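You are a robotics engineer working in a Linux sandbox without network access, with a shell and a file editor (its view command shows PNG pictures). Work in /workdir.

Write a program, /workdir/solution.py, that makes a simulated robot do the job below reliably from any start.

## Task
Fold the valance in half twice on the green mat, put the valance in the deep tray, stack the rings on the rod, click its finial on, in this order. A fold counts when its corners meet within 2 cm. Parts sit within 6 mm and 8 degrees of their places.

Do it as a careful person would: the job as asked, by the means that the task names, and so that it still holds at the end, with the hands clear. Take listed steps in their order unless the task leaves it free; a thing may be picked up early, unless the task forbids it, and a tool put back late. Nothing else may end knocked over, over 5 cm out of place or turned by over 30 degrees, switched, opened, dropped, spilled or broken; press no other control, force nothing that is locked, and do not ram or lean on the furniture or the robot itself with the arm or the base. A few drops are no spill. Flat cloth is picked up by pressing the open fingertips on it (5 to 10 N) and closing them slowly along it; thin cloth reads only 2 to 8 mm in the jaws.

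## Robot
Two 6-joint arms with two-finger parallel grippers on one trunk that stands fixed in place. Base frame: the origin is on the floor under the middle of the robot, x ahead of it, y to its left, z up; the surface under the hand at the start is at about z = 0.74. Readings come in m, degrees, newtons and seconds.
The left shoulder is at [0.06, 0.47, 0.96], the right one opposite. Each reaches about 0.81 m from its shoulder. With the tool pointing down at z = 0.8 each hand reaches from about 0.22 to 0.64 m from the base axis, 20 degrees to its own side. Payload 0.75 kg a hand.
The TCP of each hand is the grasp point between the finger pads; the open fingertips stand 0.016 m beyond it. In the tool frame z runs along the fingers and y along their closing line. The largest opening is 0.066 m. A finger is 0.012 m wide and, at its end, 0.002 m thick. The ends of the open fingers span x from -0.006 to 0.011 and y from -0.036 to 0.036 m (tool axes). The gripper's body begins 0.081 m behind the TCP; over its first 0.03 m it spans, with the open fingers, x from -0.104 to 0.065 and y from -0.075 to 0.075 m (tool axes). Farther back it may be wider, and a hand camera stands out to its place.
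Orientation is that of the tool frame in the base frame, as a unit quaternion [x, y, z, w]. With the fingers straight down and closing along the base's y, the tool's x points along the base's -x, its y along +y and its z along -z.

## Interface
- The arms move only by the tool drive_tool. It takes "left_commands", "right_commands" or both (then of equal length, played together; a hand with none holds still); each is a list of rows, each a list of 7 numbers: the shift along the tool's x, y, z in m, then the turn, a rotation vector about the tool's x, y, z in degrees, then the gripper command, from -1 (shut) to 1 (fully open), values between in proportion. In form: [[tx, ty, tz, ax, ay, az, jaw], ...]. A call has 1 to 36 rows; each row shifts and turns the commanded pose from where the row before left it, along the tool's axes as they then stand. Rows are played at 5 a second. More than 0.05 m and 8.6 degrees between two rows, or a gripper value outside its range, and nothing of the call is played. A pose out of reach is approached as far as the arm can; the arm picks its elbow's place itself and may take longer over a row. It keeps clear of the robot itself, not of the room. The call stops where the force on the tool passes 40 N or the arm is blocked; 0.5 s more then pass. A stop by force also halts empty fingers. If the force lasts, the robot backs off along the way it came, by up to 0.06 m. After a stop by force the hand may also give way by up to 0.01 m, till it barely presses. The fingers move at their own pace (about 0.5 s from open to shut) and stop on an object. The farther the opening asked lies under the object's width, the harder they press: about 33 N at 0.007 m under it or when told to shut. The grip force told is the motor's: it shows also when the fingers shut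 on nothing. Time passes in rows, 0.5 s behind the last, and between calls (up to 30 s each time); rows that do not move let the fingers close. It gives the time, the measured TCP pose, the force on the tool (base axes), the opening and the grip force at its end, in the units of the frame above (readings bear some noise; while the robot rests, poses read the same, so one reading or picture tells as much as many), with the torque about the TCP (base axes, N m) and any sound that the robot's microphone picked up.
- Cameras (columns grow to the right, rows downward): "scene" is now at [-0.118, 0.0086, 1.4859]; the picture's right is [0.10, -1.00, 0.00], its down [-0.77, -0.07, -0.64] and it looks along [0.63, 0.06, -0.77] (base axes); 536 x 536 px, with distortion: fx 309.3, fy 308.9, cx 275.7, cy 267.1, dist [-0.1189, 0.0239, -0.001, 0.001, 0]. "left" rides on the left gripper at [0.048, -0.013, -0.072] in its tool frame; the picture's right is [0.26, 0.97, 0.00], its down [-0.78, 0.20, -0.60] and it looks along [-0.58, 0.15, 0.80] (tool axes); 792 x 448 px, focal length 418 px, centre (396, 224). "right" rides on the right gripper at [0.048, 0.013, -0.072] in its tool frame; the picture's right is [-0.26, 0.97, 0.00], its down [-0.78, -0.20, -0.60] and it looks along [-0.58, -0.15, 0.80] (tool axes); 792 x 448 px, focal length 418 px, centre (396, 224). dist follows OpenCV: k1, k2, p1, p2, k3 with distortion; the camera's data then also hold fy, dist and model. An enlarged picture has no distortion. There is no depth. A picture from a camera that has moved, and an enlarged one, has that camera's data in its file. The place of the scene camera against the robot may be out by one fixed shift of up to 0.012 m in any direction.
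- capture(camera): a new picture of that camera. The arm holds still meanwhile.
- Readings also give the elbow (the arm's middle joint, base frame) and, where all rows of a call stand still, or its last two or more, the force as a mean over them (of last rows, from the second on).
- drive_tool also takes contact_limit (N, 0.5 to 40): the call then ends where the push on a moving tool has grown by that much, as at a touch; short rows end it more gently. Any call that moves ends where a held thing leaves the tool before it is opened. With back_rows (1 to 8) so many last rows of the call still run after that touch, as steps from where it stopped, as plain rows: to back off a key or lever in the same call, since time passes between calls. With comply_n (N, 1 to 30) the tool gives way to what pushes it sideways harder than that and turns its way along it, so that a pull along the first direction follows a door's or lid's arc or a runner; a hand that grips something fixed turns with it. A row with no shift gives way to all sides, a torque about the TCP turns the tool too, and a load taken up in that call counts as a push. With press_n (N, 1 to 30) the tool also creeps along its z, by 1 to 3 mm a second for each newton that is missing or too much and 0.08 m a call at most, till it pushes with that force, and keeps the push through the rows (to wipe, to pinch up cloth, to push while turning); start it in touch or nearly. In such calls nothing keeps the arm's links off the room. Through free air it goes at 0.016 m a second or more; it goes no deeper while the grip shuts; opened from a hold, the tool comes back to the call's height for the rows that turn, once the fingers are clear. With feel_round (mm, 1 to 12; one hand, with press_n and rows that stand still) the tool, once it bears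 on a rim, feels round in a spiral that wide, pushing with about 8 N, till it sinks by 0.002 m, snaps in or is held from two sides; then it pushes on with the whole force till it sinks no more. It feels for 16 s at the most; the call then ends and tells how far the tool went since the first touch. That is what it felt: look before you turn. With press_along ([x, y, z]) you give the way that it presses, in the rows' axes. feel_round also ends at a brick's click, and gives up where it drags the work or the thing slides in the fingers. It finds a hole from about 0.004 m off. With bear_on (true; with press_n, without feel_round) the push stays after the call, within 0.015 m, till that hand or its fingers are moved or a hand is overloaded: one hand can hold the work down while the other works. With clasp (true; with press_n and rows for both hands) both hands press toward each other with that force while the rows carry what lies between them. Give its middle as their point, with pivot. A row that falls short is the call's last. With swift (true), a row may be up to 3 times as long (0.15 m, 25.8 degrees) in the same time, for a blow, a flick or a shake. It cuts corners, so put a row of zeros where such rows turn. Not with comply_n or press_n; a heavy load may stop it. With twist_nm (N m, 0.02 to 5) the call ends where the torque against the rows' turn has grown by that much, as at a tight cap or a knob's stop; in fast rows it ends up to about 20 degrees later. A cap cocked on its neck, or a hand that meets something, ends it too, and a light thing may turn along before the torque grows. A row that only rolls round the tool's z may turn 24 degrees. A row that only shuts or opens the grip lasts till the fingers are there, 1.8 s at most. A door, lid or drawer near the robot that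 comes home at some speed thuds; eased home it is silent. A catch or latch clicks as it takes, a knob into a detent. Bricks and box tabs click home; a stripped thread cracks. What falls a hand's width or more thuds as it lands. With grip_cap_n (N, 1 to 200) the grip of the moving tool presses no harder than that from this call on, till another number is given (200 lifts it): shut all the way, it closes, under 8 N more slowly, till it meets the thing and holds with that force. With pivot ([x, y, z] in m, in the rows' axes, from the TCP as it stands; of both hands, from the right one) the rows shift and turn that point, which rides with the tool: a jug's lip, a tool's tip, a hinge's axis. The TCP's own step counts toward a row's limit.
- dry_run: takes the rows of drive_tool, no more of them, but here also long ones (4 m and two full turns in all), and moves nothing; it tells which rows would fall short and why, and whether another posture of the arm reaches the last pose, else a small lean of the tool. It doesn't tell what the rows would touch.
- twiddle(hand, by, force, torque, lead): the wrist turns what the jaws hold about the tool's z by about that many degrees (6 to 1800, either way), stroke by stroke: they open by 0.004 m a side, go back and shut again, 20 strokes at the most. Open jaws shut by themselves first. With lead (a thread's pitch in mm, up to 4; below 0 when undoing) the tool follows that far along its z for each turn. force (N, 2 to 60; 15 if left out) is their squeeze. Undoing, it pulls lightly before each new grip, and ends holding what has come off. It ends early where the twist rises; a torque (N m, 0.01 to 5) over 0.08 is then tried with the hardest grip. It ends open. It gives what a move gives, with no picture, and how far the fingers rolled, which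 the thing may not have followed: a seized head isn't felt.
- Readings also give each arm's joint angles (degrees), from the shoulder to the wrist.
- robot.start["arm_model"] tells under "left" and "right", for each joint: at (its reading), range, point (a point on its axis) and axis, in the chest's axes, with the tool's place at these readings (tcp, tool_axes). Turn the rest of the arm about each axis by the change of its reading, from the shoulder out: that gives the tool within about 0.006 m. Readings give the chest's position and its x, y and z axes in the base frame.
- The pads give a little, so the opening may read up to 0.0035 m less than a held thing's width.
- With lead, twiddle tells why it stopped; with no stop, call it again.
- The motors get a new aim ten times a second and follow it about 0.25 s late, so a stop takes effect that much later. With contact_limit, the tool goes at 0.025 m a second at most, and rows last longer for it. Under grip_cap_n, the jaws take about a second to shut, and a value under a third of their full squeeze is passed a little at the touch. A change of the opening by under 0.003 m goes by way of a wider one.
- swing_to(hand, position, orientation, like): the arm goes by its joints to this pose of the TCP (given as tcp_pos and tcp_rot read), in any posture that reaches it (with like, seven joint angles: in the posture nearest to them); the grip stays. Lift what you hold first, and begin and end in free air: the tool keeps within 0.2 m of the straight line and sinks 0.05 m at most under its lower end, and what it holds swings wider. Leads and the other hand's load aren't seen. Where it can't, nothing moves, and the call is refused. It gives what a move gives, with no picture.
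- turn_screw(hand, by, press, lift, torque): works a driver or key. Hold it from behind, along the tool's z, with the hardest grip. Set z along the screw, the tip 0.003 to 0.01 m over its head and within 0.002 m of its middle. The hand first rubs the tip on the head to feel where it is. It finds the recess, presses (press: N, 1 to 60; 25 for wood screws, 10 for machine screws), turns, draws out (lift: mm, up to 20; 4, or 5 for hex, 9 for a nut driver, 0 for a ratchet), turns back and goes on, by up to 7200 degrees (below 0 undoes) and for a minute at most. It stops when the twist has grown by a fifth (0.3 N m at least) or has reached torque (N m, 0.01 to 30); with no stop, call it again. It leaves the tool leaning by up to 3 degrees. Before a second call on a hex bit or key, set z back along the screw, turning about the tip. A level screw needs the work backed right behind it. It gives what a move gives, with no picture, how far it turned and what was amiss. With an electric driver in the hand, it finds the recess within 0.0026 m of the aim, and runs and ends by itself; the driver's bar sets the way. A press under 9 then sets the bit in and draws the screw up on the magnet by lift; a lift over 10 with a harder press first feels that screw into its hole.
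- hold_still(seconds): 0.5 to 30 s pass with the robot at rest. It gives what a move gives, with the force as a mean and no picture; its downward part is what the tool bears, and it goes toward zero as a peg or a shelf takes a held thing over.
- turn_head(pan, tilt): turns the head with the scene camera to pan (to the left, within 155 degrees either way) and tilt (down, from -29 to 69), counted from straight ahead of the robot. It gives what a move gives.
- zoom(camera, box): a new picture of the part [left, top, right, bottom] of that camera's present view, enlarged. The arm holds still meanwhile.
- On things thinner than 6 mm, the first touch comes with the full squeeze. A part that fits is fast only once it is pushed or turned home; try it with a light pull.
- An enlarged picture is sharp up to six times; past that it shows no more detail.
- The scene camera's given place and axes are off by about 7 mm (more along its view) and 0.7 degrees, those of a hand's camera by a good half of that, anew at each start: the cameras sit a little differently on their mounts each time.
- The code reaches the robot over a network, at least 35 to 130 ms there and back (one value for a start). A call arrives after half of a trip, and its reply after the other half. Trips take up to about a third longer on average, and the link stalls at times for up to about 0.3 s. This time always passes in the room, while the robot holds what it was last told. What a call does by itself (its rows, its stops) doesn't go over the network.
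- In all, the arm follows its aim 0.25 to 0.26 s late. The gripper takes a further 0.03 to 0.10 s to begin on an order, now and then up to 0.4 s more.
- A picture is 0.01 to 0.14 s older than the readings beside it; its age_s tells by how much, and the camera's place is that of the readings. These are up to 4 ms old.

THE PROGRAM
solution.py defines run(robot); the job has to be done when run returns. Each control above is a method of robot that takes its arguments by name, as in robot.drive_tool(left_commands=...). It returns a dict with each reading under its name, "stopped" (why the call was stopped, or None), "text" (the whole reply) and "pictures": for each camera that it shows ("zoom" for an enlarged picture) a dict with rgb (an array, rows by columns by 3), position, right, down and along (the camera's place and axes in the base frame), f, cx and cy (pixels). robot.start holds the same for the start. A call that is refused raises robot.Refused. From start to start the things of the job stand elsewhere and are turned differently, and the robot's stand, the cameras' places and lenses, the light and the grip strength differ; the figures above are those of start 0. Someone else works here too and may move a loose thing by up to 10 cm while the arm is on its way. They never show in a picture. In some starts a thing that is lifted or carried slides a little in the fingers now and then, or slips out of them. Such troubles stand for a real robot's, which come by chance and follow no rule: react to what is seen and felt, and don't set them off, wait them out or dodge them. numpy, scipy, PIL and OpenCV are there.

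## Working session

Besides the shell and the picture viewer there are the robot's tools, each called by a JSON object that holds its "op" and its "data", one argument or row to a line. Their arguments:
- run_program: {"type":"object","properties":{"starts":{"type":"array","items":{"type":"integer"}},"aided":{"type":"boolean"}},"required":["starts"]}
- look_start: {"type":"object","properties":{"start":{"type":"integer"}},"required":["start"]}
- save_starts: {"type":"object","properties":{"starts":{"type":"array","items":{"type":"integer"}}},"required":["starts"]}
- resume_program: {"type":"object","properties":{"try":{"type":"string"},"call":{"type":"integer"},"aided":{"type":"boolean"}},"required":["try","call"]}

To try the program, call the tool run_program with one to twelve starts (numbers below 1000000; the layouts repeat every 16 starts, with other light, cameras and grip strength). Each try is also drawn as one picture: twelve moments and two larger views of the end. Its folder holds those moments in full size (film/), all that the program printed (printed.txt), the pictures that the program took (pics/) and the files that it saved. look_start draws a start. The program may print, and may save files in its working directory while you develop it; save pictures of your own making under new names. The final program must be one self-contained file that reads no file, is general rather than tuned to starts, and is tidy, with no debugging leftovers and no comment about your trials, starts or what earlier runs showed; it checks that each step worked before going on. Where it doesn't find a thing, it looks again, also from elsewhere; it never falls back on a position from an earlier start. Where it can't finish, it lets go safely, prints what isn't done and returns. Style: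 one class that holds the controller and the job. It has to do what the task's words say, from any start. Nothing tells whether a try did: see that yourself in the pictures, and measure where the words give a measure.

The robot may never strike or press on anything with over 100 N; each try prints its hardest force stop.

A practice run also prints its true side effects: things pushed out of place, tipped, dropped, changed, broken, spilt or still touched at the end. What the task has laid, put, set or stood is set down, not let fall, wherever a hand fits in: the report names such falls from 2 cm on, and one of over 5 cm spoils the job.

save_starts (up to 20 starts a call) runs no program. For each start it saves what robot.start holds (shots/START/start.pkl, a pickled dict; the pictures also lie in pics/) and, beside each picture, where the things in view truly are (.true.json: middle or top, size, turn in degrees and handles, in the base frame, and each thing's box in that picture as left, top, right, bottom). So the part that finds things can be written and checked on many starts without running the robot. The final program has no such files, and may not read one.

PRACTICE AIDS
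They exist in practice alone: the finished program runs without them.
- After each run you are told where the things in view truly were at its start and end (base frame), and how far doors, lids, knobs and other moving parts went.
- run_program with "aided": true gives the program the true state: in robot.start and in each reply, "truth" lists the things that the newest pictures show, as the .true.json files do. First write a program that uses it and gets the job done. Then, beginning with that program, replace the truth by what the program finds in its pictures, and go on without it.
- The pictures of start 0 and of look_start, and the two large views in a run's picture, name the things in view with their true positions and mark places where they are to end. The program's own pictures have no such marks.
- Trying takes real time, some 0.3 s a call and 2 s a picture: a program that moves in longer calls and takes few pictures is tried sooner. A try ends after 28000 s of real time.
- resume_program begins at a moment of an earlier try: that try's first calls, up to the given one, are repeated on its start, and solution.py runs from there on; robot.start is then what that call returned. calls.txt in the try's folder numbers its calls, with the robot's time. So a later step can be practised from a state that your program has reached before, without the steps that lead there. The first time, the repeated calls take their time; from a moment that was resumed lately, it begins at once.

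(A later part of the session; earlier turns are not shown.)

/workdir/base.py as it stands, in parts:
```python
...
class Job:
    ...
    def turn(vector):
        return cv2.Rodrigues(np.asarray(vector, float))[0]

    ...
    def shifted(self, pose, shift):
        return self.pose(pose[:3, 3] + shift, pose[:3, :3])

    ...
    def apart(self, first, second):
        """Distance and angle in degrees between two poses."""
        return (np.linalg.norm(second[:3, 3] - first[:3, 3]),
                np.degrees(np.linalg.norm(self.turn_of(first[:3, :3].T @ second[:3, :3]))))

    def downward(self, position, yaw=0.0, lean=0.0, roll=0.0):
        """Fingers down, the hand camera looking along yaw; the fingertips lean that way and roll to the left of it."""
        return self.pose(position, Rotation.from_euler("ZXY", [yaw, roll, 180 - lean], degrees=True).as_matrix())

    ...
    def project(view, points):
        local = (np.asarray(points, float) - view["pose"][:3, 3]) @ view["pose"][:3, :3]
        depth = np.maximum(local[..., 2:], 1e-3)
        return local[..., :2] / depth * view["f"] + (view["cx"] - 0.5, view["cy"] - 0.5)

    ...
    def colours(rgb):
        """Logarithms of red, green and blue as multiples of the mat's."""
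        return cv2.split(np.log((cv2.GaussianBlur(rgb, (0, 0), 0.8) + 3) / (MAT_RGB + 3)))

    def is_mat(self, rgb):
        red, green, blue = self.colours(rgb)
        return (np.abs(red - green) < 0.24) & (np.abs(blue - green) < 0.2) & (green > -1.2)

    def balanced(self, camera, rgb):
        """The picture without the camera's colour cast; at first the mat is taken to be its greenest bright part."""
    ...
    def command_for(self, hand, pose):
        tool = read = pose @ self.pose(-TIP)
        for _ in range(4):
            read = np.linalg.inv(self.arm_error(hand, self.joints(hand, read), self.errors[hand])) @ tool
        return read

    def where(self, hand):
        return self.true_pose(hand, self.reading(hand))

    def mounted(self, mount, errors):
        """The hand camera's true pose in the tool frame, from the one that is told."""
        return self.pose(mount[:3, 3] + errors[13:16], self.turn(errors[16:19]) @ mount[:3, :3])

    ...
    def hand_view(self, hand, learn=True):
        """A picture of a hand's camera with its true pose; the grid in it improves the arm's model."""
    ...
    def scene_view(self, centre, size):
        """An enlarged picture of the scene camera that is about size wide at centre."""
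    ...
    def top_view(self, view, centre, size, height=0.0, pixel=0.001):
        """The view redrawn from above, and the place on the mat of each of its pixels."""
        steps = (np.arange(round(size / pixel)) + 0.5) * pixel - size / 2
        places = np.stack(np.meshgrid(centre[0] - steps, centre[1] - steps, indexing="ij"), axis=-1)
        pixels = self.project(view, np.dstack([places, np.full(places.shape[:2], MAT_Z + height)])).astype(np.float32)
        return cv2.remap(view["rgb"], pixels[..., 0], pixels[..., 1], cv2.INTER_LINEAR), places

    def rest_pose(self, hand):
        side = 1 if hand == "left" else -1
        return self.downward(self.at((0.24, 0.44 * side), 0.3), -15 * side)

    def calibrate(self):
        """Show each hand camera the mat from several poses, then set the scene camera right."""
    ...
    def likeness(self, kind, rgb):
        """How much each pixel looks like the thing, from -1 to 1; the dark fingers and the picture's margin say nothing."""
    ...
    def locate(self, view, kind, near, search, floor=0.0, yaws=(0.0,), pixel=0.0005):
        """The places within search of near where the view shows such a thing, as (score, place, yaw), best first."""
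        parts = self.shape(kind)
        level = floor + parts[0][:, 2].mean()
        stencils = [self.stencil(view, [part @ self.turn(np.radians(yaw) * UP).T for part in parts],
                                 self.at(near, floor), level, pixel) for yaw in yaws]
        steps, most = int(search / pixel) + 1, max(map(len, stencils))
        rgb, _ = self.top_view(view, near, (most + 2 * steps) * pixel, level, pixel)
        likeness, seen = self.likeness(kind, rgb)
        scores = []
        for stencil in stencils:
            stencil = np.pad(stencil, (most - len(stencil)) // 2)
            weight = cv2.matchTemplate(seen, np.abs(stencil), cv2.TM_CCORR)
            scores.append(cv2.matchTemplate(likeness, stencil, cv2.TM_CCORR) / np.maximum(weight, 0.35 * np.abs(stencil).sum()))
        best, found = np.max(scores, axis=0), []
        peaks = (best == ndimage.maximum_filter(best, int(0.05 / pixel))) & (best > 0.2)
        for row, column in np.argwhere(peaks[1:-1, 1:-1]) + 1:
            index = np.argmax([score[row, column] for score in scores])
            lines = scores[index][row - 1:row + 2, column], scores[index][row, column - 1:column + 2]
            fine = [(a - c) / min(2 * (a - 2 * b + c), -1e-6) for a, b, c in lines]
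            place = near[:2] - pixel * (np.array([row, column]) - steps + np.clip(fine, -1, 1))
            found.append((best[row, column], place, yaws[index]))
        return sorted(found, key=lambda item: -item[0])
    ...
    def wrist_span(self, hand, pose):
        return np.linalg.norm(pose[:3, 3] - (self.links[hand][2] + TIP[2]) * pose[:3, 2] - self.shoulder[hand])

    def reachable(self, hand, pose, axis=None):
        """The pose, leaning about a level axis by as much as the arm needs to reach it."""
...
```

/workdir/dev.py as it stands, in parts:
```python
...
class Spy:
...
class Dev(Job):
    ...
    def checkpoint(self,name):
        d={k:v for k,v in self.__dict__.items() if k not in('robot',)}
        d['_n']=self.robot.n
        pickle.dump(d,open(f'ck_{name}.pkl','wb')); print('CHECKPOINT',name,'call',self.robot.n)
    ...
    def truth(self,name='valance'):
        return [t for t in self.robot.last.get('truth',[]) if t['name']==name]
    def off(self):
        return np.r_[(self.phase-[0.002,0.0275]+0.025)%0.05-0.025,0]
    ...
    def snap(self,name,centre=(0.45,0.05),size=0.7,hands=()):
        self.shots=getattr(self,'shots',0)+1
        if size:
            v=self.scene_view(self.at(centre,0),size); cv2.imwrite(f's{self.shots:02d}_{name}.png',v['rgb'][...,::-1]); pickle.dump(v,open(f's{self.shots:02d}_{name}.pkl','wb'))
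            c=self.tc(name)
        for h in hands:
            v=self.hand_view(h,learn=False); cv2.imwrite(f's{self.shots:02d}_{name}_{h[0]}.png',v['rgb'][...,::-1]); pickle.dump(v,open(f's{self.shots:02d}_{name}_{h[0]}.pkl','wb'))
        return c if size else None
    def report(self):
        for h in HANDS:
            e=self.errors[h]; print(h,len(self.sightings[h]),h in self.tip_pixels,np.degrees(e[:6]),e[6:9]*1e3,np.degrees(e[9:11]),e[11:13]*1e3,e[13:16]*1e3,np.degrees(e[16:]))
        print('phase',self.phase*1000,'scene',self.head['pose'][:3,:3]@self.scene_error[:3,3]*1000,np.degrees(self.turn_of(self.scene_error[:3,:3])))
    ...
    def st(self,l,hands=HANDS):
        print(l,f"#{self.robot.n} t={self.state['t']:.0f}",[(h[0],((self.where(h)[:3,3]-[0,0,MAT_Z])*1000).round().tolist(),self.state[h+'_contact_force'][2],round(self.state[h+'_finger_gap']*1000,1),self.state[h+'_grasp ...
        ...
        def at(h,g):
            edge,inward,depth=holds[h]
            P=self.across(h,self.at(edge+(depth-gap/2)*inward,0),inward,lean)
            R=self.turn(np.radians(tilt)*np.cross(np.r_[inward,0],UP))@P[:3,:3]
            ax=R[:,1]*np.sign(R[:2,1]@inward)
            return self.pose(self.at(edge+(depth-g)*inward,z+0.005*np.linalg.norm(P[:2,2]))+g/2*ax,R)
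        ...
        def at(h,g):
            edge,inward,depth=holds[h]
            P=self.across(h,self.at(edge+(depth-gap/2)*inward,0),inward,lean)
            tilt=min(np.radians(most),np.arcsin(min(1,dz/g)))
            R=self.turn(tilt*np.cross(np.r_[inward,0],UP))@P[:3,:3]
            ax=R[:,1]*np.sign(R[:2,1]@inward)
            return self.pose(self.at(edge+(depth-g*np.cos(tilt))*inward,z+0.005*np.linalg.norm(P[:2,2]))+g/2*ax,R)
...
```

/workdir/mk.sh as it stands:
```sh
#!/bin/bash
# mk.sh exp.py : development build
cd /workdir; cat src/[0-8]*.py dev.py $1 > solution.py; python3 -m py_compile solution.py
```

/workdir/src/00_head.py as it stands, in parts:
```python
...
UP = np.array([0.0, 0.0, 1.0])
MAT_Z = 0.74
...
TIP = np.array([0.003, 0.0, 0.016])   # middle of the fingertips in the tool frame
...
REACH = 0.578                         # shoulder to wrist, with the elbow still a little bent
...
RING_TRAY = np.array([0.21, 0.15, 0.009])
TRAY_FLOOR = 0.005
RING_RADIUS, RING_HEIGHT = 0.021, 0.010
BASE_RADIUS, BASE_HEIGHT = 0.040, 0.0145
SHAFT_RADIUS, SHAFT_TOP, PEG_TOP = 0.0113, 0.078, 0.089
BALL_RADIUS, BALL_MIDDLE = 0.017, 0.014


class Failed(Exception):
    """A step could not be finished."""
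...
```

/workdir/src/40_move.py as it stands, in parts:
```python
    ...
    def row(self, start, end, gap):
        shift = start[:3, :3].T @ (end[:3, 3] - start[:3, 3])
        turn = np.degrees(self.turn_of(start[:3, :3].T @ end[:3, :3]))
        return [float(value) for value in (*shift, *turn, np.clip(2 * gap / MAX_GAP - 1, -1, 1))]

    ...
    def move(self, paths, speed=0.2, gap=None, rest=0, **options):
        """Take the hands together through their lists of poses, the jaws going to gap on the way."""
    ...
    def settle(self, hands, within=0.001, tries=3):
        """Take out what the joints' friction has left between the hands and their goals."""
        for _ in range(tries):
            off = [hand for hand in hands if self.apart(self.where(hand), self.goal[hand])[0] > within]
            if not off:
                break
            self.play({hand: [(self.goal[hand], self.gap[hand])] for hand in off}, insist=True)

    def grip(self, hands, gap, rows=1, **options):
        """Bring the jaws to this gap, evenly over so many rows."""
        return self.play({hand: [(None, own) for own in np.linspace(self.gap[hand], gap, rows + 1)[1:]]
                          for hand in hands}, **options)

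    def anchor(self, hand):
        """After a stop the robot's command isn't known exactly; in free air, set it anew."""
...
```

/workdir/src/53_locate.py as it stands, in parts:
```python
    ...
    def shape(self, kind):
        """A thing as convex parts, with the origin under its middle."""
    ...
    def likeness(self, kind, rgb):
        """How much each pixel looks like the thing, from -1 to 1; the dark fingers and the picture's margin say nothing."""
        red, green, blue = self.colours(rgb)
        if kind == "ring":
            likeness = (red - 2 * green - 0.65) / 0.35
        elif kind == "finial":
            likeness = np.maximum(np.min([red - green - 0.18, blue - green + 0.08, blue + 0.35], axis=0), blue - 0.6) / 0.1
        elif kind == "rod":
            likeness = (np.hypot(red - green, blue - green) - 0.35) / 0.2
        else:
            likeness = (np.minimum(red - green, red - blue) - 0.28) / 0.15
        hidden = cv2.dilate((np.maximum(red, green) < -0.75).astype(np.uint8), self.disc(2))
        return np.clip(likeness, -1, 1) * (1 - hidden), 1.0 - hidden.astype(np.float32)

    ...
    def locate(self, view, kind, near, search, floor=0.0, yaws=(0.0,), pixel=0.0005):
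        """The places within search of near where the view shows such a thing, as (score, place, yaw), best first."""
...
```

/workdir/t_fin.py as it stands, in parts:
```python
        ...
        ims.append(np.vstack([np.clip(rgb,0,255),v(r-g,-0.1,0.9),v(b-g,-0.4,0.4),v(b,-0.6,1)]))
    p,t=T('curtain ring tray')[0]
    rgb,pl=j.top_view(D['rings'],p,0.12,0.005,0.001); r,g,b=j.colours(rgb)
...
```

```bash
cd /workdir; python3 - <<'E'
p='src/53_locate.py'; s=open(p).read()
s=s.replace("likeness = (red - 2 * green - 0.65) / 0.35","likeness = np.minimum(red - 2 * green - 0.65, 2 * (blue - green + 0.5)) / 0.35")
s+='''
    def without(self, view, kind, foot):
        """The view with a thing blacked out."""
        rgb = view["rgb"].copy()
        for part in self.shape(kind):
            outline = cv2.convexHull(np.int32(self.project(view, part + foot)))
            cv2.fillConvexPoly(rgb, outline, 0)
            cv2.polylines(rgb, [outline], True, 0, 5)
        return dict(view, rgb=rgb)

    def find(self, view, kind, near, search, floor=0.0, pixel=0.0005):
        """The place of the best match that is good enough, or None."""
        found = self.locate(view, kind, near, search, floor, pixel=pixel)
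        return found[0][1] if found and found[0][0] > LIKE_ENOUGH[kind] else None

    def find_tray(self, view, kind, near):
        """A tray's middle and the direction of its long side in degrees, or None."""
        found = self.locate(view, kind, near, 0.2, yaws=np.arange(-90, 90, 3), pixel=0.003)
        if found and found[0][0] > LIKE_ENOUGH[kind]:
            found = self.locate(view, kind, found[0][1], 0.01, yaws=found[0][2] + np.arange(-3, 3.1, 0.5), pixel=0.001) + found
            return found[0][1:]
        return None

'''
open(p,'w').write(s)
p='src/00_head.py'; s=open(p).read()
s=s.replace("BALL_RADIUS, BALL_MIDDLE = 0.017, 0.014\n","""BALL_RADIUS, BALL_MIDDLE = 0.017, 0.014
PARTS = {"ring": (RING_RADIUS, RING_HEIGHT / 2), "finial": (BALL_RADIUS, BALL_MIDDLE)}   # radius and its height
LIKE_ENOUGH = {"ring": 0.33, "finial": 0.42, "rod": 0.4, "deep tray": 0.55, "ring tray": 0.55}
""")
s=s.replace("PARTS =","PARTS =")
open(p,'w').write(s)
p='src/40_move.py'; s=open(p).read()
s+='''    def can_reach(self, hand, poses):
        commands = [self.command[hand]] + [self.command_for(hand, pose) for pose in poses]
        rows = [self.row(*step, self.gap[hand]) for step in zip(commands, commands[1:])]
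        return "every row is in reach" in self.robot.dry_run(**{hand + "_commands": rows})

'''
open(p,'w').write(s)
E
cat > src/70_rings.py <<'E'
    # ------------------------------------------------------------------ rings and finial

    def survey(self):
        """Park the left hand and note the rod, the rings on it, the small tray, the wall and the loose parts."""
        self.move({"left": self.rest_pose("left")}, speed=0.25)
        self.anchor("left")
        centre = np.array([0.48, 0.42])
        view = self.scene_view(self.at(centre, 0), 0.65)
        self.rod = self.find(view, "rod", centre, 0.3, pixel=0.001)
        if self.rod is None:
            raise Failed("the rod is not in view")
        self.ring_tray = self.find_tray(view, "ring tray", np.array([0.36, 0.36]))
        rgb, places = self.top_view(view, (0.5, 0.6), 0.4, pixel=0.002)
        self.wall = places[0, np.argmax(self.is_mat(rgb).mean(axis=0) > 0.3), 1] + 0.012
        view = self.without(view, "rod", self.at(self.rod, 0))
        self.loose = [(kind, place) for kind in PARTS for score, place, _ in self.locate(view, kind, centre, 0.3, 0.002, pixel=0.001)
                      if score > LIKE_ENOUGH[kind]]

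    def floor_at(self, place):
        """Height of what a part at this place lies on."""
        if self.ring_tray is None:
            return 0.0
        centre, yaw = self.ring_tray
        return TRAY_FLOOR * np.all(np.abs((place - centre) @ self.turn(np.radians(yaw) * UP)[:2, :2]) < RING_TRAY[:2] / 2)

    def crowding(self, pose, gap, place):
        """How close the left hand comes, at this pose, to all but the part at place."""
        fingers = [(x * (0.006 + 0.2 * up), y * (gap / 2 + 0.003 + 0.4 * up), -up)
                   for up in np.arange(0, 0.1, 0.01) for x in (-1, 0, 1) for y in (-1, 1)]
        body = [(x, y, -0.097) for x in np.linspace(-0.107, 0.062, 10) for y in np.linspace(-0.075, 0.075, 9)]
        camera = [(x, y, -0.078) for x in (0.035, 0.06) for y in (-0.035, -0.013, 0.01)]
        points = np.array(fingers + body + camera) @ pose[:3, :3].T + pose[:3, 3] - MAT_Z * UP
        posts = [(*self.rod, BASE_RADIUS, BASE_HEIGHT), (*self.rod, SHAFT_RADIUS, PEG_TOP)]
        posts += [(*other, PARTS[kind][0], 2 * PARTS[kind][1] + self.floor_at(other))
                  for kind, other in self.loose if np.linalg.norm(other - place) > 0.025]
        posts = np.array(posts)[:, None]
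        room = np.maximum(np.linalg.norm(points[:, :2] - posts[..., :2], axis=2) - posts[..., 2], points[:, 2] - posts[..., 3])
        cost = 10 * max(0.016 - min(room.min(), self.wall - points[:, 1].max()), 0)
        cost += 10 * max(0.178 - points[points[:, 2] < 0.13, 0].min(initial=1), 0)
        if self.ring_tray is not None:
            centre, yaw = self.ring_tray
            local = (points[points[:, 2] < RING_TRAY[2] + 0.002, :2] - centre) @ self.turn(np.radians(yaw) * UP)[:2, :2]
            cost += 3 * np.max(0.007 - np.abs((np.abs(local) - RING_TRAY[:2] / 2).max(axis=1) + 0.002), initial=0)
        return cost

    def grasp_pose(self, kind, place, yaw, lean):
        """The pose that has the part's widest girth between the pads and the fingertips just off the floor."""
        middle = PARTS[kind][1]
        pose = self.downward(self.at(place, self.floor_at(place) + middle), yaw, lean)
        return self.shifted(pose, (middle - 0.0008 - 0.005 * np.linalg.norm(pose[:2, 2])) / -pose[2, 2] * pose[:3, 2])

    def hover_pose(self, grasp):
        """A pose above all things from which the hand camera has the place of a grasp between the fingers."""
        hover = grasp @ self.pose((0.04, 0, -0.11))
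        hover[2, 3] = MAT_Z + PEG_TOP + 0.025
        return hover

    def bearing(self, hand, place):
        return np.degrees(np.arctan2(*(place[:2] - self.shoulder[hand][:2])[::-1]))

    def choose_grasp(self, kind, place, gap):
        """The yaw and lean that keep the hand clear of other things and let it reach both the part and the rod."""
        upright = self.downward(self.at(self.rod, PEG_TOP + 0.012), self.bearing("left", self.rod))
        needed = self.apart(upright, self.reachable("left", upright))[1]
        choices = []
        for yaw in range(-110, 111, 10):
            for lean in (-10, -5, 0, 3, 6, 10, 15, 20, 25, 30, 35):
                grasp = self.grasp_pose(kind, place, yaw, lean)
                poses = [self.hover_pose(grasp), self.shifted(grasp, 0.03 * UP), grasp]
                if max(self.wrist_span("left", pose) for pose in poses) <= REACH:
                    cost = sum(self.crowding(pose, gap, place) for pose in poses[::2])
                    cost += 0.00005 * abs(yaw - self.bearing("left", place)) + 0.0003 * abs(lean - needed)
                    choices.append((cost + (0.003 if kind == "finial" else 0.0005) * max(needed - lean, 0), yaw, lean, poses))
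        for _, yaw, lean, poses in sorted(choices, key=lambda choice: choice[0])[:25]:
            if self.can_reach("left", poses):
                return yaw, lean
        return None

    def holds(self, kind):
        return abs(self.state["left_finger_gap"] - 2 * PARTS[kind][0] + 0.001) < 0.005

    def pick_up(self, kind, place):
        """Take a part with the left hand.  Gives the place of its foot in the hand's frame, or None."""
        gap = 2 * PARTS[kind][0] + 0.014
        angles = self.choose_grasp(kind, place, gap)
        if angles is None:
            return None
        self.move({"left": self.hover_pose(self.grasp_pose(kind, place, *angles))}, speed=0.25, gap=gap, rest=1)
        view = self.without(self.hand_view("left"), "rod", self.at(self.rod, 0))
        place = self.find(view, kind, place, 0.02, self.floor_at(place))
        if place is None:
            return None
        grasp = self.grasp_pose(kind, place, *angles)
        above = self.reachable("left", self.shifted(grasp, 0.1 * UP))
        self.move({"left": [above, self.shifted(grasp, 0.03 * UP)]}, speed=0.15)
        self.move({"left": grasp}, speed=0.05, rest=1, grip_cap_n=200)
        self.grip(["left"], 2 * PARTS[kind][0] - 0.002, 2)
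        self.grip(["left"], 0.0, 2)
        taken, held = self.where("left"), self.holds(kind)
        if not held:
            self.grip(["left"], gap)
        self.move({"left": [self.shifted(grasp, 0.03 * UP), above]}, speed=0.15)
        self.anchor("left")
        foot = self.at(place, self.floor_at(place))
        return np.linalg.inv(taken) @ self.pose(foot, self.turn(np.radians(angles[0]) * UP)) if held else None

    def over_rod(self, held, height, back=0.0):
        """The hand's pose that holds a part upright with its foot at this height on the rod's axis, or short of it."""
        frame = self.pose(self.at(self.rod, height), self.turn(np.radians(self.bearing("left", self.rod)) * UP))
        frame = frame @ self.pose((-back, 0, 0))
        for lean in np.radians(np.arange(30)):
            pose = frame @ self.pose(axes=self.turn((0, -lean, 0))) @ np.linalg.inv(held)
            if self.wrist_span("left", pose) <= REACH:
                break
        return pose

    def take_aim(self, kind, held):
        """Look from just short of the rod at both it and the part.  Gives the part's place in the hand, or None."""
        self.move({"left": self.over_rod(held, PEG_TOP + 0.02, 0.08)}, rest=1)
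        view = self.hand_view("left")
        hand = view["pose"] @ np.linalg.inv(self.mounted(view["mount"], self.errors["left"])) @ self.pose(TIP)
        foot = (hand @ held)[:3, 3]
        seen = self.find(view, kind, foot, 0.012, foot[2] - MAT_Z, pixel=0.0003)
        if seen is None or not self.holds(kind):
            return None
        foot[:2] = seen
        rod = self.find(self.without(view, kind, foot), "rod", self.rod, 0.015)
        self.dbg(kind, view, hand, held, foot, rod)
        if rod is None:
            return None
        self.rod = rod
        return self.pose((np.linalg.inv(hand) @ np.r_[foot, 1])[:3], held[:3, :3])

    def stack_ring(self, held):
        self.move({"left": [self.over_rod(held, PEG_TOP + 0.012), self.over_rod(held, PEG_TOP + 0.002)]}, speed=0.1)
        self.settle(["left"])
        self.move({"left": [self.over_rod(held, height) for height in
                            (SHAFT_TOP - 0.008, BASE_HEIGHT + self.stacked * RING_HEIGHT + 0.001)]}, speed=0.05, rest=1)
        self.st('ring down',['left'])
        self.grip(["left"], 2 * RING_RADIUS + 0.012, 2)
        self.move({"left": [self.over_rod(held, height) for height in (SHAFT_TOP - 0.008, PEG_TOP + 0.025)]}, speed=0.15)
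        self.stacked += 1

E
cat >> dev.py <<'E'

    def dbg(self,kind,view,hand,held,foot,rod):
        self.shots=getattr(self,'shots',0)+1
        cv2.imwrite(f's{self.shots:02d}_aim.png',np.clip(view['rgb'],0,255).astype(np.uint8)[...,::-1])
        T=lambda n:[np.array(t['centre'])+self.off() for t in self.truth(n)]
        tr=T('curtain ring' if kind=='ring' else 'ball finial'); 
        print('aim',kind,'moved in hand',((foot-(hand@held)[:3,3])*1000)[:2],'gap',self.state['left_finger_gap']*1000,end=' ')
        if tr:
            t=max(tr,key=lambda p:p[2]); print('err',(foot-t+[0,0,0.005 if kind=='ring' else 0.0155])*1000,'tilt',max(self.truth('curtain ring' if kind=='ring' else 'ball finial'),key=lambda t:t['centre'][2])['tilt'],end=' ')
        if rod is not None and T('curtain ring rod'): print('rod err',(rod-T('curtain ring rod')[0][:2])*1000,end=' ')
        print('hand-where',(hand-self.where('left'))[:3,3]*1000)
E
sed -i "s/cv2.imwrite(f's{self.shots:02d}_{name}.png',v\['rgb'\]\[...,::-1\])/cv2.imwrite(f's{self.shots:02d}_{name}.png',np.clip(v['rgb'],0,255).astype(np.uint8)[...,::-1])/; s/cv2.imwrite(f's{self.shots:02d}_{name}_{h\[0\]}.png',v\['rgb'\]\[...,::-1\])/cv2.imwrite(f's{self.shots:02d}_{name}_{h[0]}.png',np.clip(v['rgb'],0,255).astype(np.uint8)[...,::-1])/" dev.py
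cat > e31.py <<'E'
def run(robot):
    j=Dev(Spy(robot)); j.verbose=False
    j.calibrate(); j.report()
    for i in range(8):
        j.survey(); print('survey',j.rod*1000,j.wall,[(k[0],(p*1000).round().tolist()) for k,p in j.loose])
        R=[p for k,p in j.loose if k=='ring']
        if not R: break
        held=j.pick_up('ring',R[0])
        if held is None: print('no pick'); continue
        held=j.take_aim('ring',held)
        if held is None: print('no aim'); j.snap('noaim',size=0,hands=['left']); return
        j.stack_ring(held)
    j.snap('done',j.rod,0.25)
    j.checkpoint('rings')
E
./mk.sh e31.py
```

```text
(no output)
```

{"op": "run_program", "data": {
  "starts": [0],
  "aided": true
}}

```text
start 0: the program ran to its end; ended at 98 s after 89 calls; force stops 0; side effects: none; picture: runs/041_start0/film.png
truly, at the start (base frame, m): valance middle [0.434, 0.061, 0.746], its own corners [[0.379, 0.039, 0.742], [0.331, -0.185, 0.745], [0.425, 0.087, 0.754], [0.553, 0.305, 0.742]], 60% lying open; green mat top [0.612, 0.069, 0.74], turned -90.0 degrees; order tray top [0.427, -0.34, 0.745], turned -102.0 degrees; curtain ring rod middle [0.562, 0.37, 0.785], turned -88.0 degrees; curtain ring middle [0.291, 0.534, 0.745], turned 118.0 degrees; curtain ring middle [0.272, 0.398, 0.75], turned 27.0 degrees; curtain ring middle [0.337, 0.41, 0.75], turned -87.0 degrees; curtain ring middle [0.424, 0.552, 0.745], turned 167.0 degrees; curtain ring middle [0.554, 0.462, 0.745], turned -69.0 degrees; ball finial middle [0.478, 0.454, 0.755], turned -60.0 degrees; curtain ring tray middle [0.337, 0.375, 0.744], turned -87.0 degrees; deep tray middle [0.427, -0.34, 0.755], turned -102.0 degrees
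truly, at the end (base frame, m): valance middle [0.434, 0.061, 0.746], its own corners [[0.379, 0.039, 0.742], [0.331, -0.185, 0.745], [0.425, 0.087, 0.754], [0.553, 0.305, 0.742]], 60% lying open; green mat top [0.612, 0.069, 0.74], turned -90.0 degrees; order tray top [0.427, -0.34, 0.745], turned -102.0 degrees; curtain ring rod middle [0.562, 0.37, 0.785], turned -88.0 degrees; curtain ring middle [0.562, 0.369, 0.772], turned 86.0 degrees; curtain ring middle [0.272, 0.398, 0.75], turned 27.0 degrees; curtain ring middle [0.337, 0.41, 0.75], turned -87.0 degrees; curtain ring middle [0.424, 0.552, 0.745], turned 167.0 degrees; curtain ring middle [0.562, 0.371, 0.761], turned -51.0 degrees; ball finial middle [0.478, 0.454, 0.755], turned -60.0 degrees; curtain ring tray middle [0.337, 0.375, 0.744], turned -87.0 degrees; hem guide middle [0.275, -0.614, 0.748], turned -90.0 degrees; bobbin case middle [0.35, -0.57, 0.747], turned -90.0 degrees; deep tray middle [0.427, -0.34, 0.755], turned -102.0 degrees; wound bobbin middle [0.35, -0.64, 0.746], turned -90.0 degrees; bobbin cover middle [0.445, -0.575, 0.758], turned -90.0 degrees
r', [275.0, 399.0]), ('f', [626.0, 400.0]), ('f', [477.0, 451.0]), ('f', [490.0, 693.0]), ('f', [546.0, 711.0]), ('f', [528.0, 382.0]), ('f', [578.0, 343.0])]
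aim ring moved in hand [0.8 1.1] gap 40.5 err [ 0.2 -0.5 -0.6] tilt 0 rod err [ 0.9 -0.8] hand-where [-0.2  0.  -0.2]
ring down #37 t=37 [('l', [561.0, 367.0, 17.0], 2.5, 40.5, 30.8)]
survey [561.3 366. ] 0.685 [('r', [288.0, 531.0]), ('r', [628.0, 401.0]), ('r', [420.0, 547.0]), ('r', [340.0, 410.0]), ('r', [275.0, 399.0]), ('f', [626.0, 400.0]), ('f', [476.0, 450.0]), ('f', [501.0, 703.0]), ('f', [578.0, 343.0]), ('f', [527.0, 382.0])]
aim ring moved in hand [ 0.4 -1. ] gap 40.5 err [ 0.   0.  -0.4] tilt 0 rod err [ 0.  -0.9] hand-where [-0.3  0.2 -0. ]
ring down #56 t=61 [('l', [561.0, 365.0, 26.0], 3.7, 40.5, 31.0)]
survey [561.3 366. ] 0.685 [('r', [628.0, 401.0]), ('r', [422.0, 549.0]), ('r', [340.0, 410.0]), ('r', [275.0, 399.0]), ('f', [626.0, 400.0]), ('f', [477.0, 451.0]), ('f', [549.0, 717.0]), ('f', [500.0, 702.0]), ('f', [578.0, 343.0]), ('f', [528.0, 382.0])]
no pick
survey [561.3 366. ] 0.685 [('r', [628.0, 401.0]), ('r', [421.0, 549.0]), ('r', [340.0, 410.0]), ('r', [275.0, 399.0]), ('f', [626.0, 400.0]), ('f', [477.0, 451.0]), ('f', [492.0, 696.0]), ('f', [545.0, 716.0]), ('f', [578.0, 343.0]), ('f', [527.0, 382.0])]
no pick
survey [561.3 366. ] 0.685 [('r', [628.0, 401.0]), ('r', [421.0, 549.0]), ('r', [341.0, 409.0]), ('r', [275.0, 399.0]), ('f', [626.0, 400.0]), ('f', [477.0, 451.0]), ('f', [489.0, 694.0]), ('f', [539.0, 712.0]), ('f', [578.0, 343.0]), ('f', [528.0, 382.0])]
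no pick
survey [561.3 366. ] 0.685 [('r', [628.0, 401.0]), ('r', [421.0, 549.0]), ('r', [341.0, 410.0]), ('r', [275.0, 399.0]), ('f', [626.0, 400.0]), ('f', [494.0, 697.0]), ('f', [476.0, 450.0]), ('f', [553.0, 718.0]), ('f', [578.0, 343.0]), ('f', [528.0, 382.0])]
no pick
survey [561.3 366. ] 0.685 [('r', [628.0, 401.0]), ('r', [421.0, 549.0]), ('r', [340.0, 410.0]), ('r', [275.0, 399.0]), ('f', [626.0, 400.0]), ('f', [477.0, 451.0]), ('f', [540.0, 712.0]), ('f', [492.0, 696.0]), ('f', [578.0, 343.0]), ('f', [528.0, 383.0])]
no pick
survey [561.3 366. ] 0.685 [('r', [628.0, 401.0]), ('r', [421.0, 549.0]), ('r', [341.0, 409.0]), ('r', [275.0, 399.0]), ('f', [626.0, 400.0]), ('f', [495.0, 700.0]), ('f', [549.0, 719.0]), ('f', [477.0, 451.0]), ('f', [578.0, 343.0]), ('f', [528.0, 383.0])]
no pick
TRUTH done [[377, 35, 2], [329, -189, 5], [423, 83, 14], [551, 301, 2]] top 0.766 open 0.6 
CHECKPOINT rings call 89
```

```bash
cd /workdir; python3 - <<'E'
p='src/53_locate.py'; s=open(p).read()
a=s.index("        scores = []\n"); b=s.index("    def without")
s=s[:a]+'''        stencils = [np.pad(stencil, (most - len(stencil)) // 2) for stencil in stencils]
        scores = [cv2.matchTemplate(likeness, stencil, cv2.TM_CCORR)
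                  / np.maximum(cv2.matchTemplate(seen, np.abs(stencil), cv2.TM_CCORR), 0.35 * np.abs(stencil).sum())
                  for stencil in stencils]
        best, found = np.max(scores, axis=0), []
        peaks = (best == ndimage.maximum_filter(best, int(0.03 / pixel))) & (best > 0.2)
        for row, column in np.argwhere(peaks[1:-1, 1:-1]) + 1:
            index = np.argmax([score[row, column] for score in scores])
            lines = scores[index][row - 1:row + 2, column], scores[index][row, column - 1:column + 2]
            fine = [(a - c) / min(2 * (a - 2 * b + c), -1e-6) for a, b, c in lines]
            place = near[:2] - pixel * (np.array([row, column]) - steps + np.clip(fine, -1, 1))
            window = np.s_[row:row + most, column:column + most]
            sides = [np.maximum(side * stencils[index], 0) for side in (1, -1)]
            inside, outside = (np.sum(side * likeness[window]) / max(np.sum(side * seen[window]), 0.3 * side.sum()) for side in sides)
            found.append((min(inside, -outside, 0) + best[row, column] * min(1, 0.5 + inside), place, yaws[index], inside, outside,best[row,column]))
        return sorted(found, key=lambda item: -item[0])

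'''+s[b:]
open(p,'w').write(s)
E
cat > t_loc2.py <<'E'
import pickle,cv2,numpy as np,subprocess,time
subprocess.run('cat src/[0-8]*.py > base.py',shell=True)
from base import *
np.set_printoptions(precision=1,suppress=True,linewidth=220)
for s in (1,2,4,5,6,7,10,12,13,15):
    D=pickle.load(open(f'runs/037_start{s}/D.pkl','rb')); j=Job.__new__(Job); j.gains={}; j.stacked=0
    for k in ('rings','all','cloth','tray','rod'): D[k]['rgb']=j.balanced('scene',D[k]['rgb'])
    for k in ('h1','h2'): D[k]['rgb']=j.balanced('left',D[k]['rgb'])
    T=lambda n:[(np.array(t['centre'])+D['off'],t) for k,t in D['truth'].items() if k[0]==n]
    rod=T('curtain ring rod')[0][0]
    F=lambda x:'%d/%d/%d'%(100*x[5],100*x[3],-100*x[4])
    for kind,name in (('rod','curtain ring rod'),('ring','curtain ring'),('finial','ball finial')):
        W=lambda v:v if kind=='rod' else j.without(v,'rod',j.at(rod,0))
        f=j.locate(W(D['rings']),kind,np.array([0.48,0.42]),0.3,0.002,pixel=0.001); tr=T(name)
        d=lambda x:min(np.linalg.norm(x[1]-p[:2]) for p,_ in tr)
        print(s,kind,'T',*[F(x) for x in f if d(x)<0.01],'| F',*[F(x) for x in f if d(x)>=0.01][:3],end=' | hand: ')
        for k in ('h1','h2'):
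            for p,t in tr:
                px=j.project(D[k],p)
                if not (30<px[0]<760 and 20<px[1]<430) or s==7: continue
                g=j.locate(W(D[k]),kind,p[:2]+[0.002,-0.001],0.012,t['foot_top_z'][0]-MAT_Z)
                print(F(g[0])+'(%d)'%(1000*np.linalg.norm(g[0][1]-p[:2])) if g else None,end=' ')
        print()
E
python3 t_loc2.py
```

```text
1 rod T 58/39/74 | F 23/-9/62 23/-10/63 23/-10/63 | hand: 40/86/0(1) 82/66/96(0) 
1 ring T 72/63/80 65/79/53 51/62/41 49/53/46 47/58/37 | F 25/-3/61 25/-6/64 26/-7/66 | hand: 31/44/19(2) 48/64/32(0) 59/95/22(0) 52/59/61(0) 54/92/12(0) 64/71/58(0) 
1 finial T 62/75/52 | F 50/91/18 29/72/-4 28/69/-8 | hand: 
2 rod T 55/35/73 | F | hand: 51/83/22(1) 81/66/96(0) 
2 ring T 66/74/58 54/84/26 51/82/24 48/69/28 38/64/13 | F 25/-1/60 25/-1/59 26/-4/64 | hand: 54/98/6(0) 41/92/-12(1) 54/82/27(0) 56/70/41(0) 51/88/14(0) 52/82/20(1) 
2 finial T 68/63/72 | F 41/90/1 39/64/21 32/66/6 | hand: 
4 rod T 58/55/60 | F 20/-34/76 20/-34/76 20/-34/76 | hand: 62/80/46(1) 84/72/96(0) 
4 ring T 66/65/67 65/71/60 59/74/46 52/73/34 46/53/39 | F 27/-3/66 26/-3/63 25/-5/62 | hand: 55/67/44(0) 60/57/63(0) 33/83/-19(0) 63/79/47(0) 
4 finial T 64/96/39 | F 50/89/19 29/65/1 47/-3/100 | hand: 59/93/29(0) 
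5 rod T 60/49/70 | F | hand: 74/53/95(1) 82/68/96(0) 
5 ring T 65/83/49 46/51/41 45/67/18 45/64/26 42/59/26 | F 27/-2/63 25/-3/62 27/-5/67 | hand: 59/97/19(0) 
5 finial T 66/75/59 | F 49/87/27 31/69/1 49/-3/100 | hand: 49/46/52(2) 
6 rod T 65/66/65 | F 23/50/5 25/3/55 22/-12/63 | hand: 74/50/97(0) 81/65/96(0) 
6 ring T 53/66/42 51/54/48 44/62/25 37/53/22 35/45/25 | F 40/70/7 20/10/29 28/-3/66 | hand: 40/83/-4(0) 48/93/4(0) 55/76/34(0) 45/91/0(0) 
6 finial T 72/89/58 | F 64/16/93 39/66/12 30/71/0 | hand: 53/65/42(1) 
7 rod T 64/58/69 | F 26/53/8 24/-12/66 24/-12/66 | hand: 
7 ring T 56/59/54 56/62/50 40/43/38 40/38/43 37/44/30 | F 25/-3/61 26/-4/64 25/-3/61 | hand: 
7 finial T 59/93/33 | F 59/89/38 33/69/5 33/82/-7 | hand: 
10 rod T 81/76/85 | F 20/-31/73 20/-31/74 | hand: 85/74/96(0) 84/72/96(0) 
10 ring T 59/74/46 55/78/32 41/41/41 36/49/24 34/40/29 | F 26/-3/63 26/-3/62 26/-6/65 | hand: 33/52/13(1) 52/71/34(0) 46/65/23(1) 
10 finial T 59/87/38 | F 37/72/4 30/67/1 56/0/97 | hand: 58/94/20(4) 
12 rod T 67/66/68 | F 25/-8/64 25/-8/64 25/-9/65 | hand: 79/60/96(0) 83/69/96(0) 
12 ring T 75/65/83 49/67/32 41/43/40 37/56/19 35/44/27 | F 25/-5/61 24/-5/59 26/-6/67 | hand: 37/87/-12(1) 24/93/-43(1) 
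12 finial T 70/78/64 | F 41/66/21 30/67/0 44/-4/95 | hand: 43/46/40(1) 
13 rod T 82/85/79 | F 26/-4/64 26/-4/64 26/-4/63 | hand: 85/75/95(1) 83/79/86(0) 
13 ring T 69/68/70 61/73/52 51/68/33 42/51/34 34/42/26 | F 38/81/12 34/58/10 27/72/-14 | hand: 41/78/3(1) 35/62/9(2) 56/69/45(0) 58/64/52(0) 66/72/60(0) 25/12/47(4) 
13 finial T 59/73/49 | F 49/25/82 33/52/15 29/71/-3 | hand: 
15 rod T 58/50/64 | F 20/-30/73 20/-30/74 20/-30/74 | hand: 75/83/89(1) 82/69/95(0) 
15 ring T 68/65/72 68/68/68 45/59/31 45/50/40 36/67/6 | F 28/-3/67 24/-3/59 24/-3/58 | hand: 56/77/35(0) 54/51/56(0) 58/92/24(0) 63/74/52(0) 
15 finial T 65/91/44 | F 53/96/20 31/65/4 47/-5/100 | hand: 54/96/18(0) 
```

```bash
cd /workdir; cat > t_fin.py <<'E'
import pickle,cv2,numpy as np,subprocess,time
subprocess.run('cat src/[0-8]*.py > base.py',shell=True)
from base import *
np.set_printoptions(precision=2,suppress=True,linewidth=220)
ims=[]
for s in (2,6,12,13,10):
    D=pickle.load(open(f'runs/037_start{s}/D.pkl','rb')); j=Job.__new__(Job); j.gains={}; j.stacked=0
    for k in ('rings',): D[k]['rgb']=j.balanced('scene',D[k]['rgb'])
    for k in ('h1','h2'): D[k]['rgb']=j.balanced('left',D[k]['rgb'])
    T=lambda n:[(np.array(t['centre'])+D['off'],t) for k,t in D['truth'].items() if k[0]==n]
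    for k in ('rings','h1'):
      done=set()
      for p,t in T('curtain ring'):
        px=j.project(D[k],p); on=p[2]>0.747
        if k=='h1' and not (60<px[0]<730 and 30<px[1]<400) or on in done or (not on and s not in (12,13)): continue
        done.add(on)
        rgb,pl=j.top_view(D[k],p,0.07,p[2]-MAT_Z,0.0005)
        r,g,b=j.colours(rgb); d=np.linalg.norm(pl-p[:2],axis=2); m=abs(d-0.0172)<0.002
        print(s,k,on,'ring r-g',np.percentile((r-g)[m],[10,50,90]),'b-g',np.percentile((b-g)[m],[10,50,90]),'g',np.percentile(g[m],[10,50,90]))
        v=lambda a,lo,hi:np.dstack([np.clip((a-lo)/(hi-lo),0,1)*255]*3)
        ims.append(np.vstack([np.clip(rgb,0,255),v(r-g,-0.1,0.9),v(b-g,-0.4,0.4),v(g,-1.2,0.5),v(r+b-2*g,0.3,0.8),v(r+b-2*g-0.3*g,0.5,1.0)]))
cv2.imwrite('v/t.png',np.hstack(ims[:13])[...,::-1].astype(np.uint8))
E
python3 t_fin.py
```

```text
2 rings True ring r-g [0.62 0.73 0.82] b-g [-0.43 -0.19 -0.02] g [-0.92 -0.52 -0.24]
2 h1 True ring r-g [0.57 0.64 0.75] b-g [-0.26 -0.07  0.03] g [-0.71 -0.24 -0.09]
6 rings True ring r-g [0.65 0.77 0.86] b-g [-0.51 -0.25 -0.06] g [-1.14 -0.73 -0.37]
12 rings True ring r-g [0.62 0.73 0.81] b-g [-0.38 -0.19 -0.01] g [-0.75 -0.47 -0.17]
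12 rings False ring r-g [0.68 0.78 0.83] b-g [-0.47 -0.32 -0.09] g [-0.9  -0.68 -0.35]
12 h1 False ring r-g [0.62 0.71 0.78] b-g [-0.32 -0.17 -0.02] g [-0.75 -0.51 -0.25]
13 rings False ring r-g [0.64 0.77 0.83] b-g [-0.48 -0.3  -0.05] g [-1.2  -0.88 -0.54]
13 rings True ring r-g [0.63 0.73 0.81] b-g [-0.34 -0.17 -0.03] g [-0.72 -0.41 -0.18]
13 h1 False ring r-g [0.58 0.71 0.77] b-g [-0.35 -0.19 -0.  ] g [-0.96 -0.66 -0.36]
13 h1 True ring r-g [0.56 0.65 0.79] b-g [-0.34 -0.07  0.03] g [-0.79 -0.31 -0.08]
10 rings True ring r-g [0.65 0.76 0.85] b-g [-0.45 -0.23 -0.04] g [-0.99 -0.61 -0.28]
10 h1 True ring r-g [0.57 0.66 0.77] b-g [-0.28 -0.07  0.05] g [-0.74 -0.31 -0.11]
```

View /workdir/v/t.png

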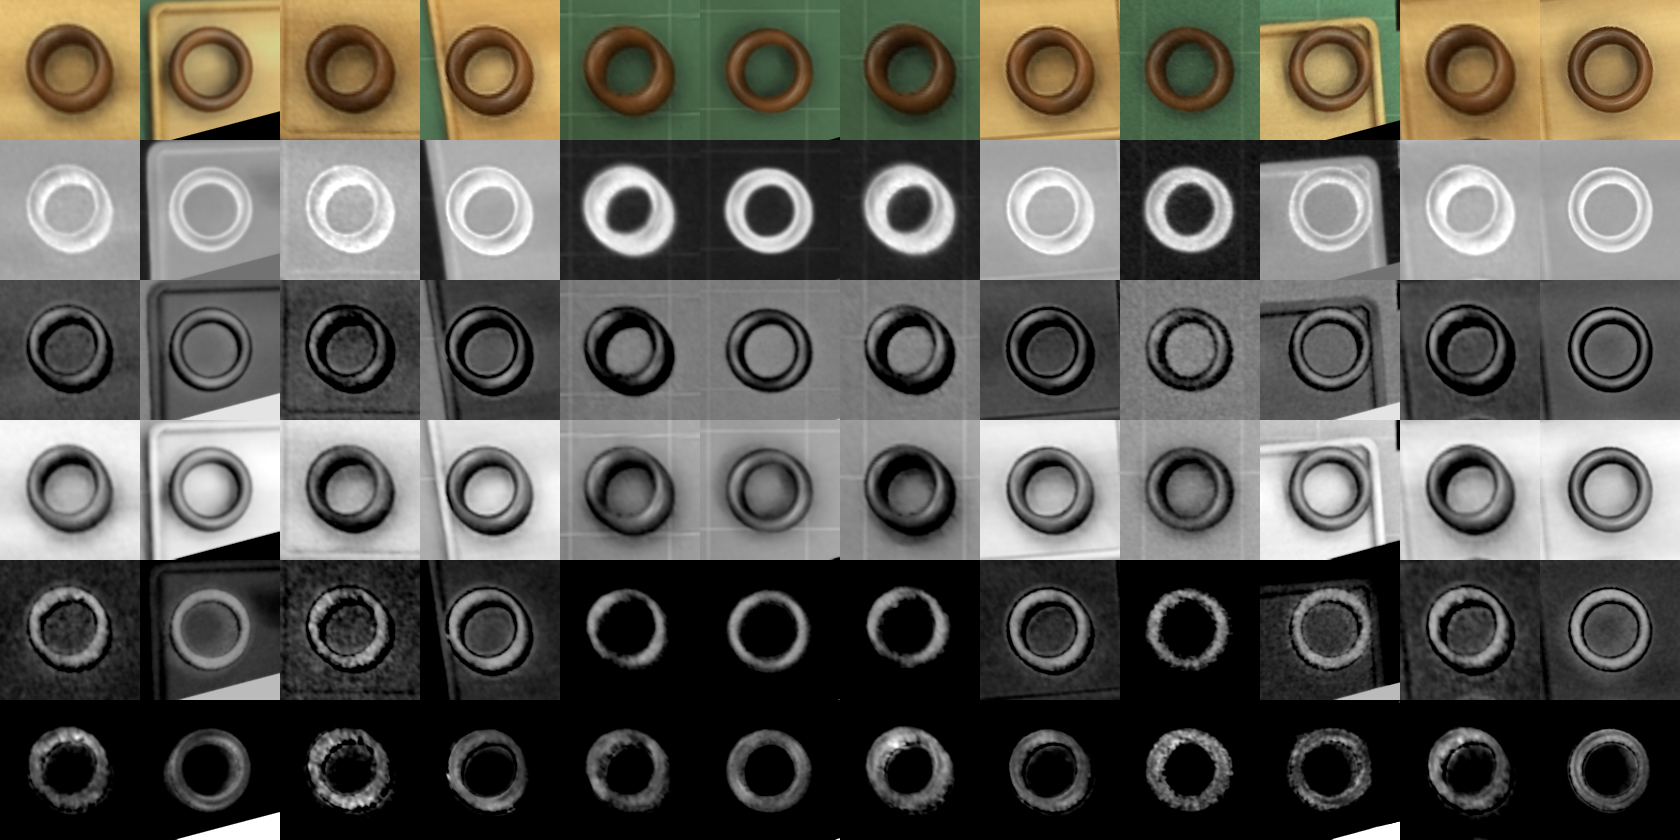

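```bash
cd /workdir; python3 - <<'E'
p='src/53_locate.py'; s=open(p).read()
s=s.replace("likeness = np.minimum(red - 2 * green - 0.65, 2 * (blue - green + 0.5)) / 0.35","likeness = np.min([red - green - 0.42, 1.5 * red - 2.5 * green - 0.98, blue - green + 0.7], axis=0) / 0.12")
s=s.replace("likeness = np.maximum(np.min([red - green - 0.18, blue - green + 0.08, blue + 0.35], axis=0), blue - 0.6) / 0.1","likeness = np.maximum(np.min([red - green - 0.22, blue - green + 0.06, blue + 0.35], axis=0), blue - 0.6) / 0.07")
s=s.replace("min(inside, -outside, 0) + best[row, column] * min(1, 0.5 + inside)","min(inside, -outside)")
open(p,'w').write(s)
E
python3 t_loc2.py
```

```text
1 rod T 58/39/74 | F 23/-9/62 23/-10/63 23/-10/63 | hand: 40/86/0(1) 82/66/96(0) 
1 ring T 90/84/95 82/88/76 76/90/62 76/95/57 77/56/98 | F 25/-3/61 25/-6/64 26/-7/66 | hand: 57/87/26(0) 69/92/46(0) 95/96/94(0) 63/61/85(0) 94/97/91(0) 83/67/97(0) 
1 finial T 63/76/52 | F 54/88/27 30/65/2 28/62/-1 | hand: 
2 rod T 55/35/73 | F | hand: 51/83/22(1) 81/66/96(0) 
2 ring T 93/91/95 93/91/95 84/71/96 71/97/47 64/94/34 | F 25/-1/60 25/-1/59 26/-4/64 | hand: 95/97/93(0) 90/88/92(0) 71/96/46(0) 74/51/96(0) 93/94/92(0) 89/84/94(0) 
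2 finial T 76/55/92 | F 36/53/25 34/57/15 44/88/8 | hand: 
4 rod T 58/55/60 | F 20/-34/76 20/-34/76 20/-34/76 | hand: 62/80/46(1) 84/72/96(0) 
4 ring T 93/88/97 92/85/97 83/68/97 76/89/64 79/59/98 | F 27/-3/66 26/-3/63 25/-5/62 | hand: 90/84/96(0) 77/55/97(0) 65/60/70(0) 92/86/97(0) 
4 finial T 67/97/43 | F 53/86/26 31/68/1 47/-3/100 | hand: 63/91/39(0) 
5 rod T 60/49/70 | F | hand: 74/53/95(1) 82/68/96(0) 
5 ring T 92/95/90 93/88/98 75/87/64 74/90/58 68/93/45 | F 27/-2/63 25/-3/62 27/-5/67 | hand: 94/94/95(0) 
5 finial T 78/72/84 | F 52/83/38 33/64/8 49/-3/100 | hand: 57/42/72(2) 
6 rod T 65/66/65 | F 23/50/5 25/3/55 22/-12/63 | hand: 74/50/97(0) 81/65/96(0) 
6 ring T 92/92/92 91/89/92 84/75/92 44/87/3 38/77/1 | F 36/12/44 24/-3/59 28/-3/66 | hand: 92/95/89(0) 94/96/92(0) 84/74/93(0) 86/86/86(0) 
6 finial T 82/89/75 | F 42/70/15 64/14/94 28/11/42 | hand: 64/59/68(1) 
7 rod T 64/58/69 | F 26/53/8 24/-12/66 24/-12/66 | hand: 
7 ring T 86/87/86 87/76/97 64/81/47 48/80/17 45/85/8 | F 23/35/19 25/-3/61 25/-3/61 | hand: 
7 finial T 63/93/39 | F 63/93/41 34/59/13 28/12/41 | hand: 
10 rod T 81/76/85 | F 20/-31/73 20/-31/74 | hand: 85/74/96(0) 84/72/96(0) 
10 ring T 92/94/91 86/77/94 54/90/21 41/69/15 42/90/-3 | F 20/11/27 26/-3/62 26/-3/63 | hand: 66/92/41(0) 89/88/91(0) 93/96/89(0) 
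10 finial T 61/91/38 | F 38/62/16 30/56/9 30/2/55 | hand: 60/93/26(4) 
12 rod T 67/66/68 | F 25/-8/64 25/-8/64 25/-9/65 | hand: 79/60/96(0) 83/69/96(0) 
12 ring T 93/91/94 91/94/88 83/66/99 71/85/58 54/88/22 | F 24/-5/59 25/-5/61 26/-6/67 | hand: 93/98/88(0) 35/88/-18(0) 
12 finial T 81/76/84 | F 30/59/7 40/80/6 44/-4/95 | hand: 53/41/65(1) 
13 rod T 82/85/79 | F 26/-4/64 26/-4/63 26/-4/64 | hand: 85/75/95(1) 83/79/86(0) 
13 ring T 92/95/89 84/73/93 83/67/98 66/84/49 60/92/29 | F 37/5/53 25/-2/61 25/-5/63 | hand: 95/95/95(0) 58/95/21(0) 76/55/96(0) 83/68/98(0) 81/66/97(0) 21/10/41(1) 
13 finial T 59/70/51 | F 49/25/82 36/61/13 29/60/4 | hand: 
15 rod T 58/50/64 | F 20/-30/73 20/-30/74 20/-30/74 | hand: 75/83/89(1) 82/69/95(0) 
15 ring T 86/72/98 84/71/97 75/87/65 68/92/45 61/94/30 | F 24/-3/59 24/-3/58 28/-3/67 | hand: 86/77/96(0) 65/28/97(0) 95/97/92(0) 85/74/96(0) 
15 finial T 68/95/47 | F 57/94/28 32/57/12 47/-5/100 | hand: 63/98/32(0) 
```

```bash
cd /workdir; cat > t_fin.py <<'E'
import pickle,cv2,numpy as np,subprocess,time
subprocess.run('cat src/[0-8]*.py > base.py',shell=True)
from base import *
ims=[]
for s in (1,6,7,12,13,10):
    D=pickle.load(open(f'runs/037_start{s}/D.pkl','rb')); j=Job.__new__(Job); j.gains={}; j.stacked=0
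    for k in ('rings',): D[k]['rgb']=j.balanced('scene',D[k]['rgb'])
    for k in ('h1','h2'): D[k]['rgb']=j.balanced('left',D[k]['rgb'])
    T=lambda n:[(np.array(t['centre'])+D['off'],t) for k,t in D['truth'].items() if k[0]==n]
    for k in ('rings','h1','h2'):
      for kind,name in (('ring','curtain ring'),('finial','ball finial')):
       for p,t in T(name):
        px=j.project(D[k],p)
        if k!='rings' and (s==7 or not (30<px[0]<760 and 20<px[1]<430)): continue
        g=j.locate(D[k],kind,p[:2],0.012,t['foot_top_z'][0]-MAT_Z,pixel=0.001 if k=='rings' else 0.0005)
        if g and g[0][0]>0.35: continue
        rgb,pl=j.top_view(D[k],p,0.07,p[2]-MAT_Z,0.0005); l,seen=j.likeness(kind,rgb); r,g,b=j.colours(rgb)
        v=lambda a,lo,hi:np.dstack([np.clip((a-lo)/(hi-lo),0,1)*255]*3)
        ims.append(np.vstack([np.clip(rgb,0,255),v(l,-1,1),v(r-g,-0.1,0.9),v(r,-1.2,0.8)]))
cv2.imwrite('v/t.png',np.hstack(ims[:13])[...,::-1].astype(np.uint8))
E
python3 t_fin.py
```

```text
(no output)
```

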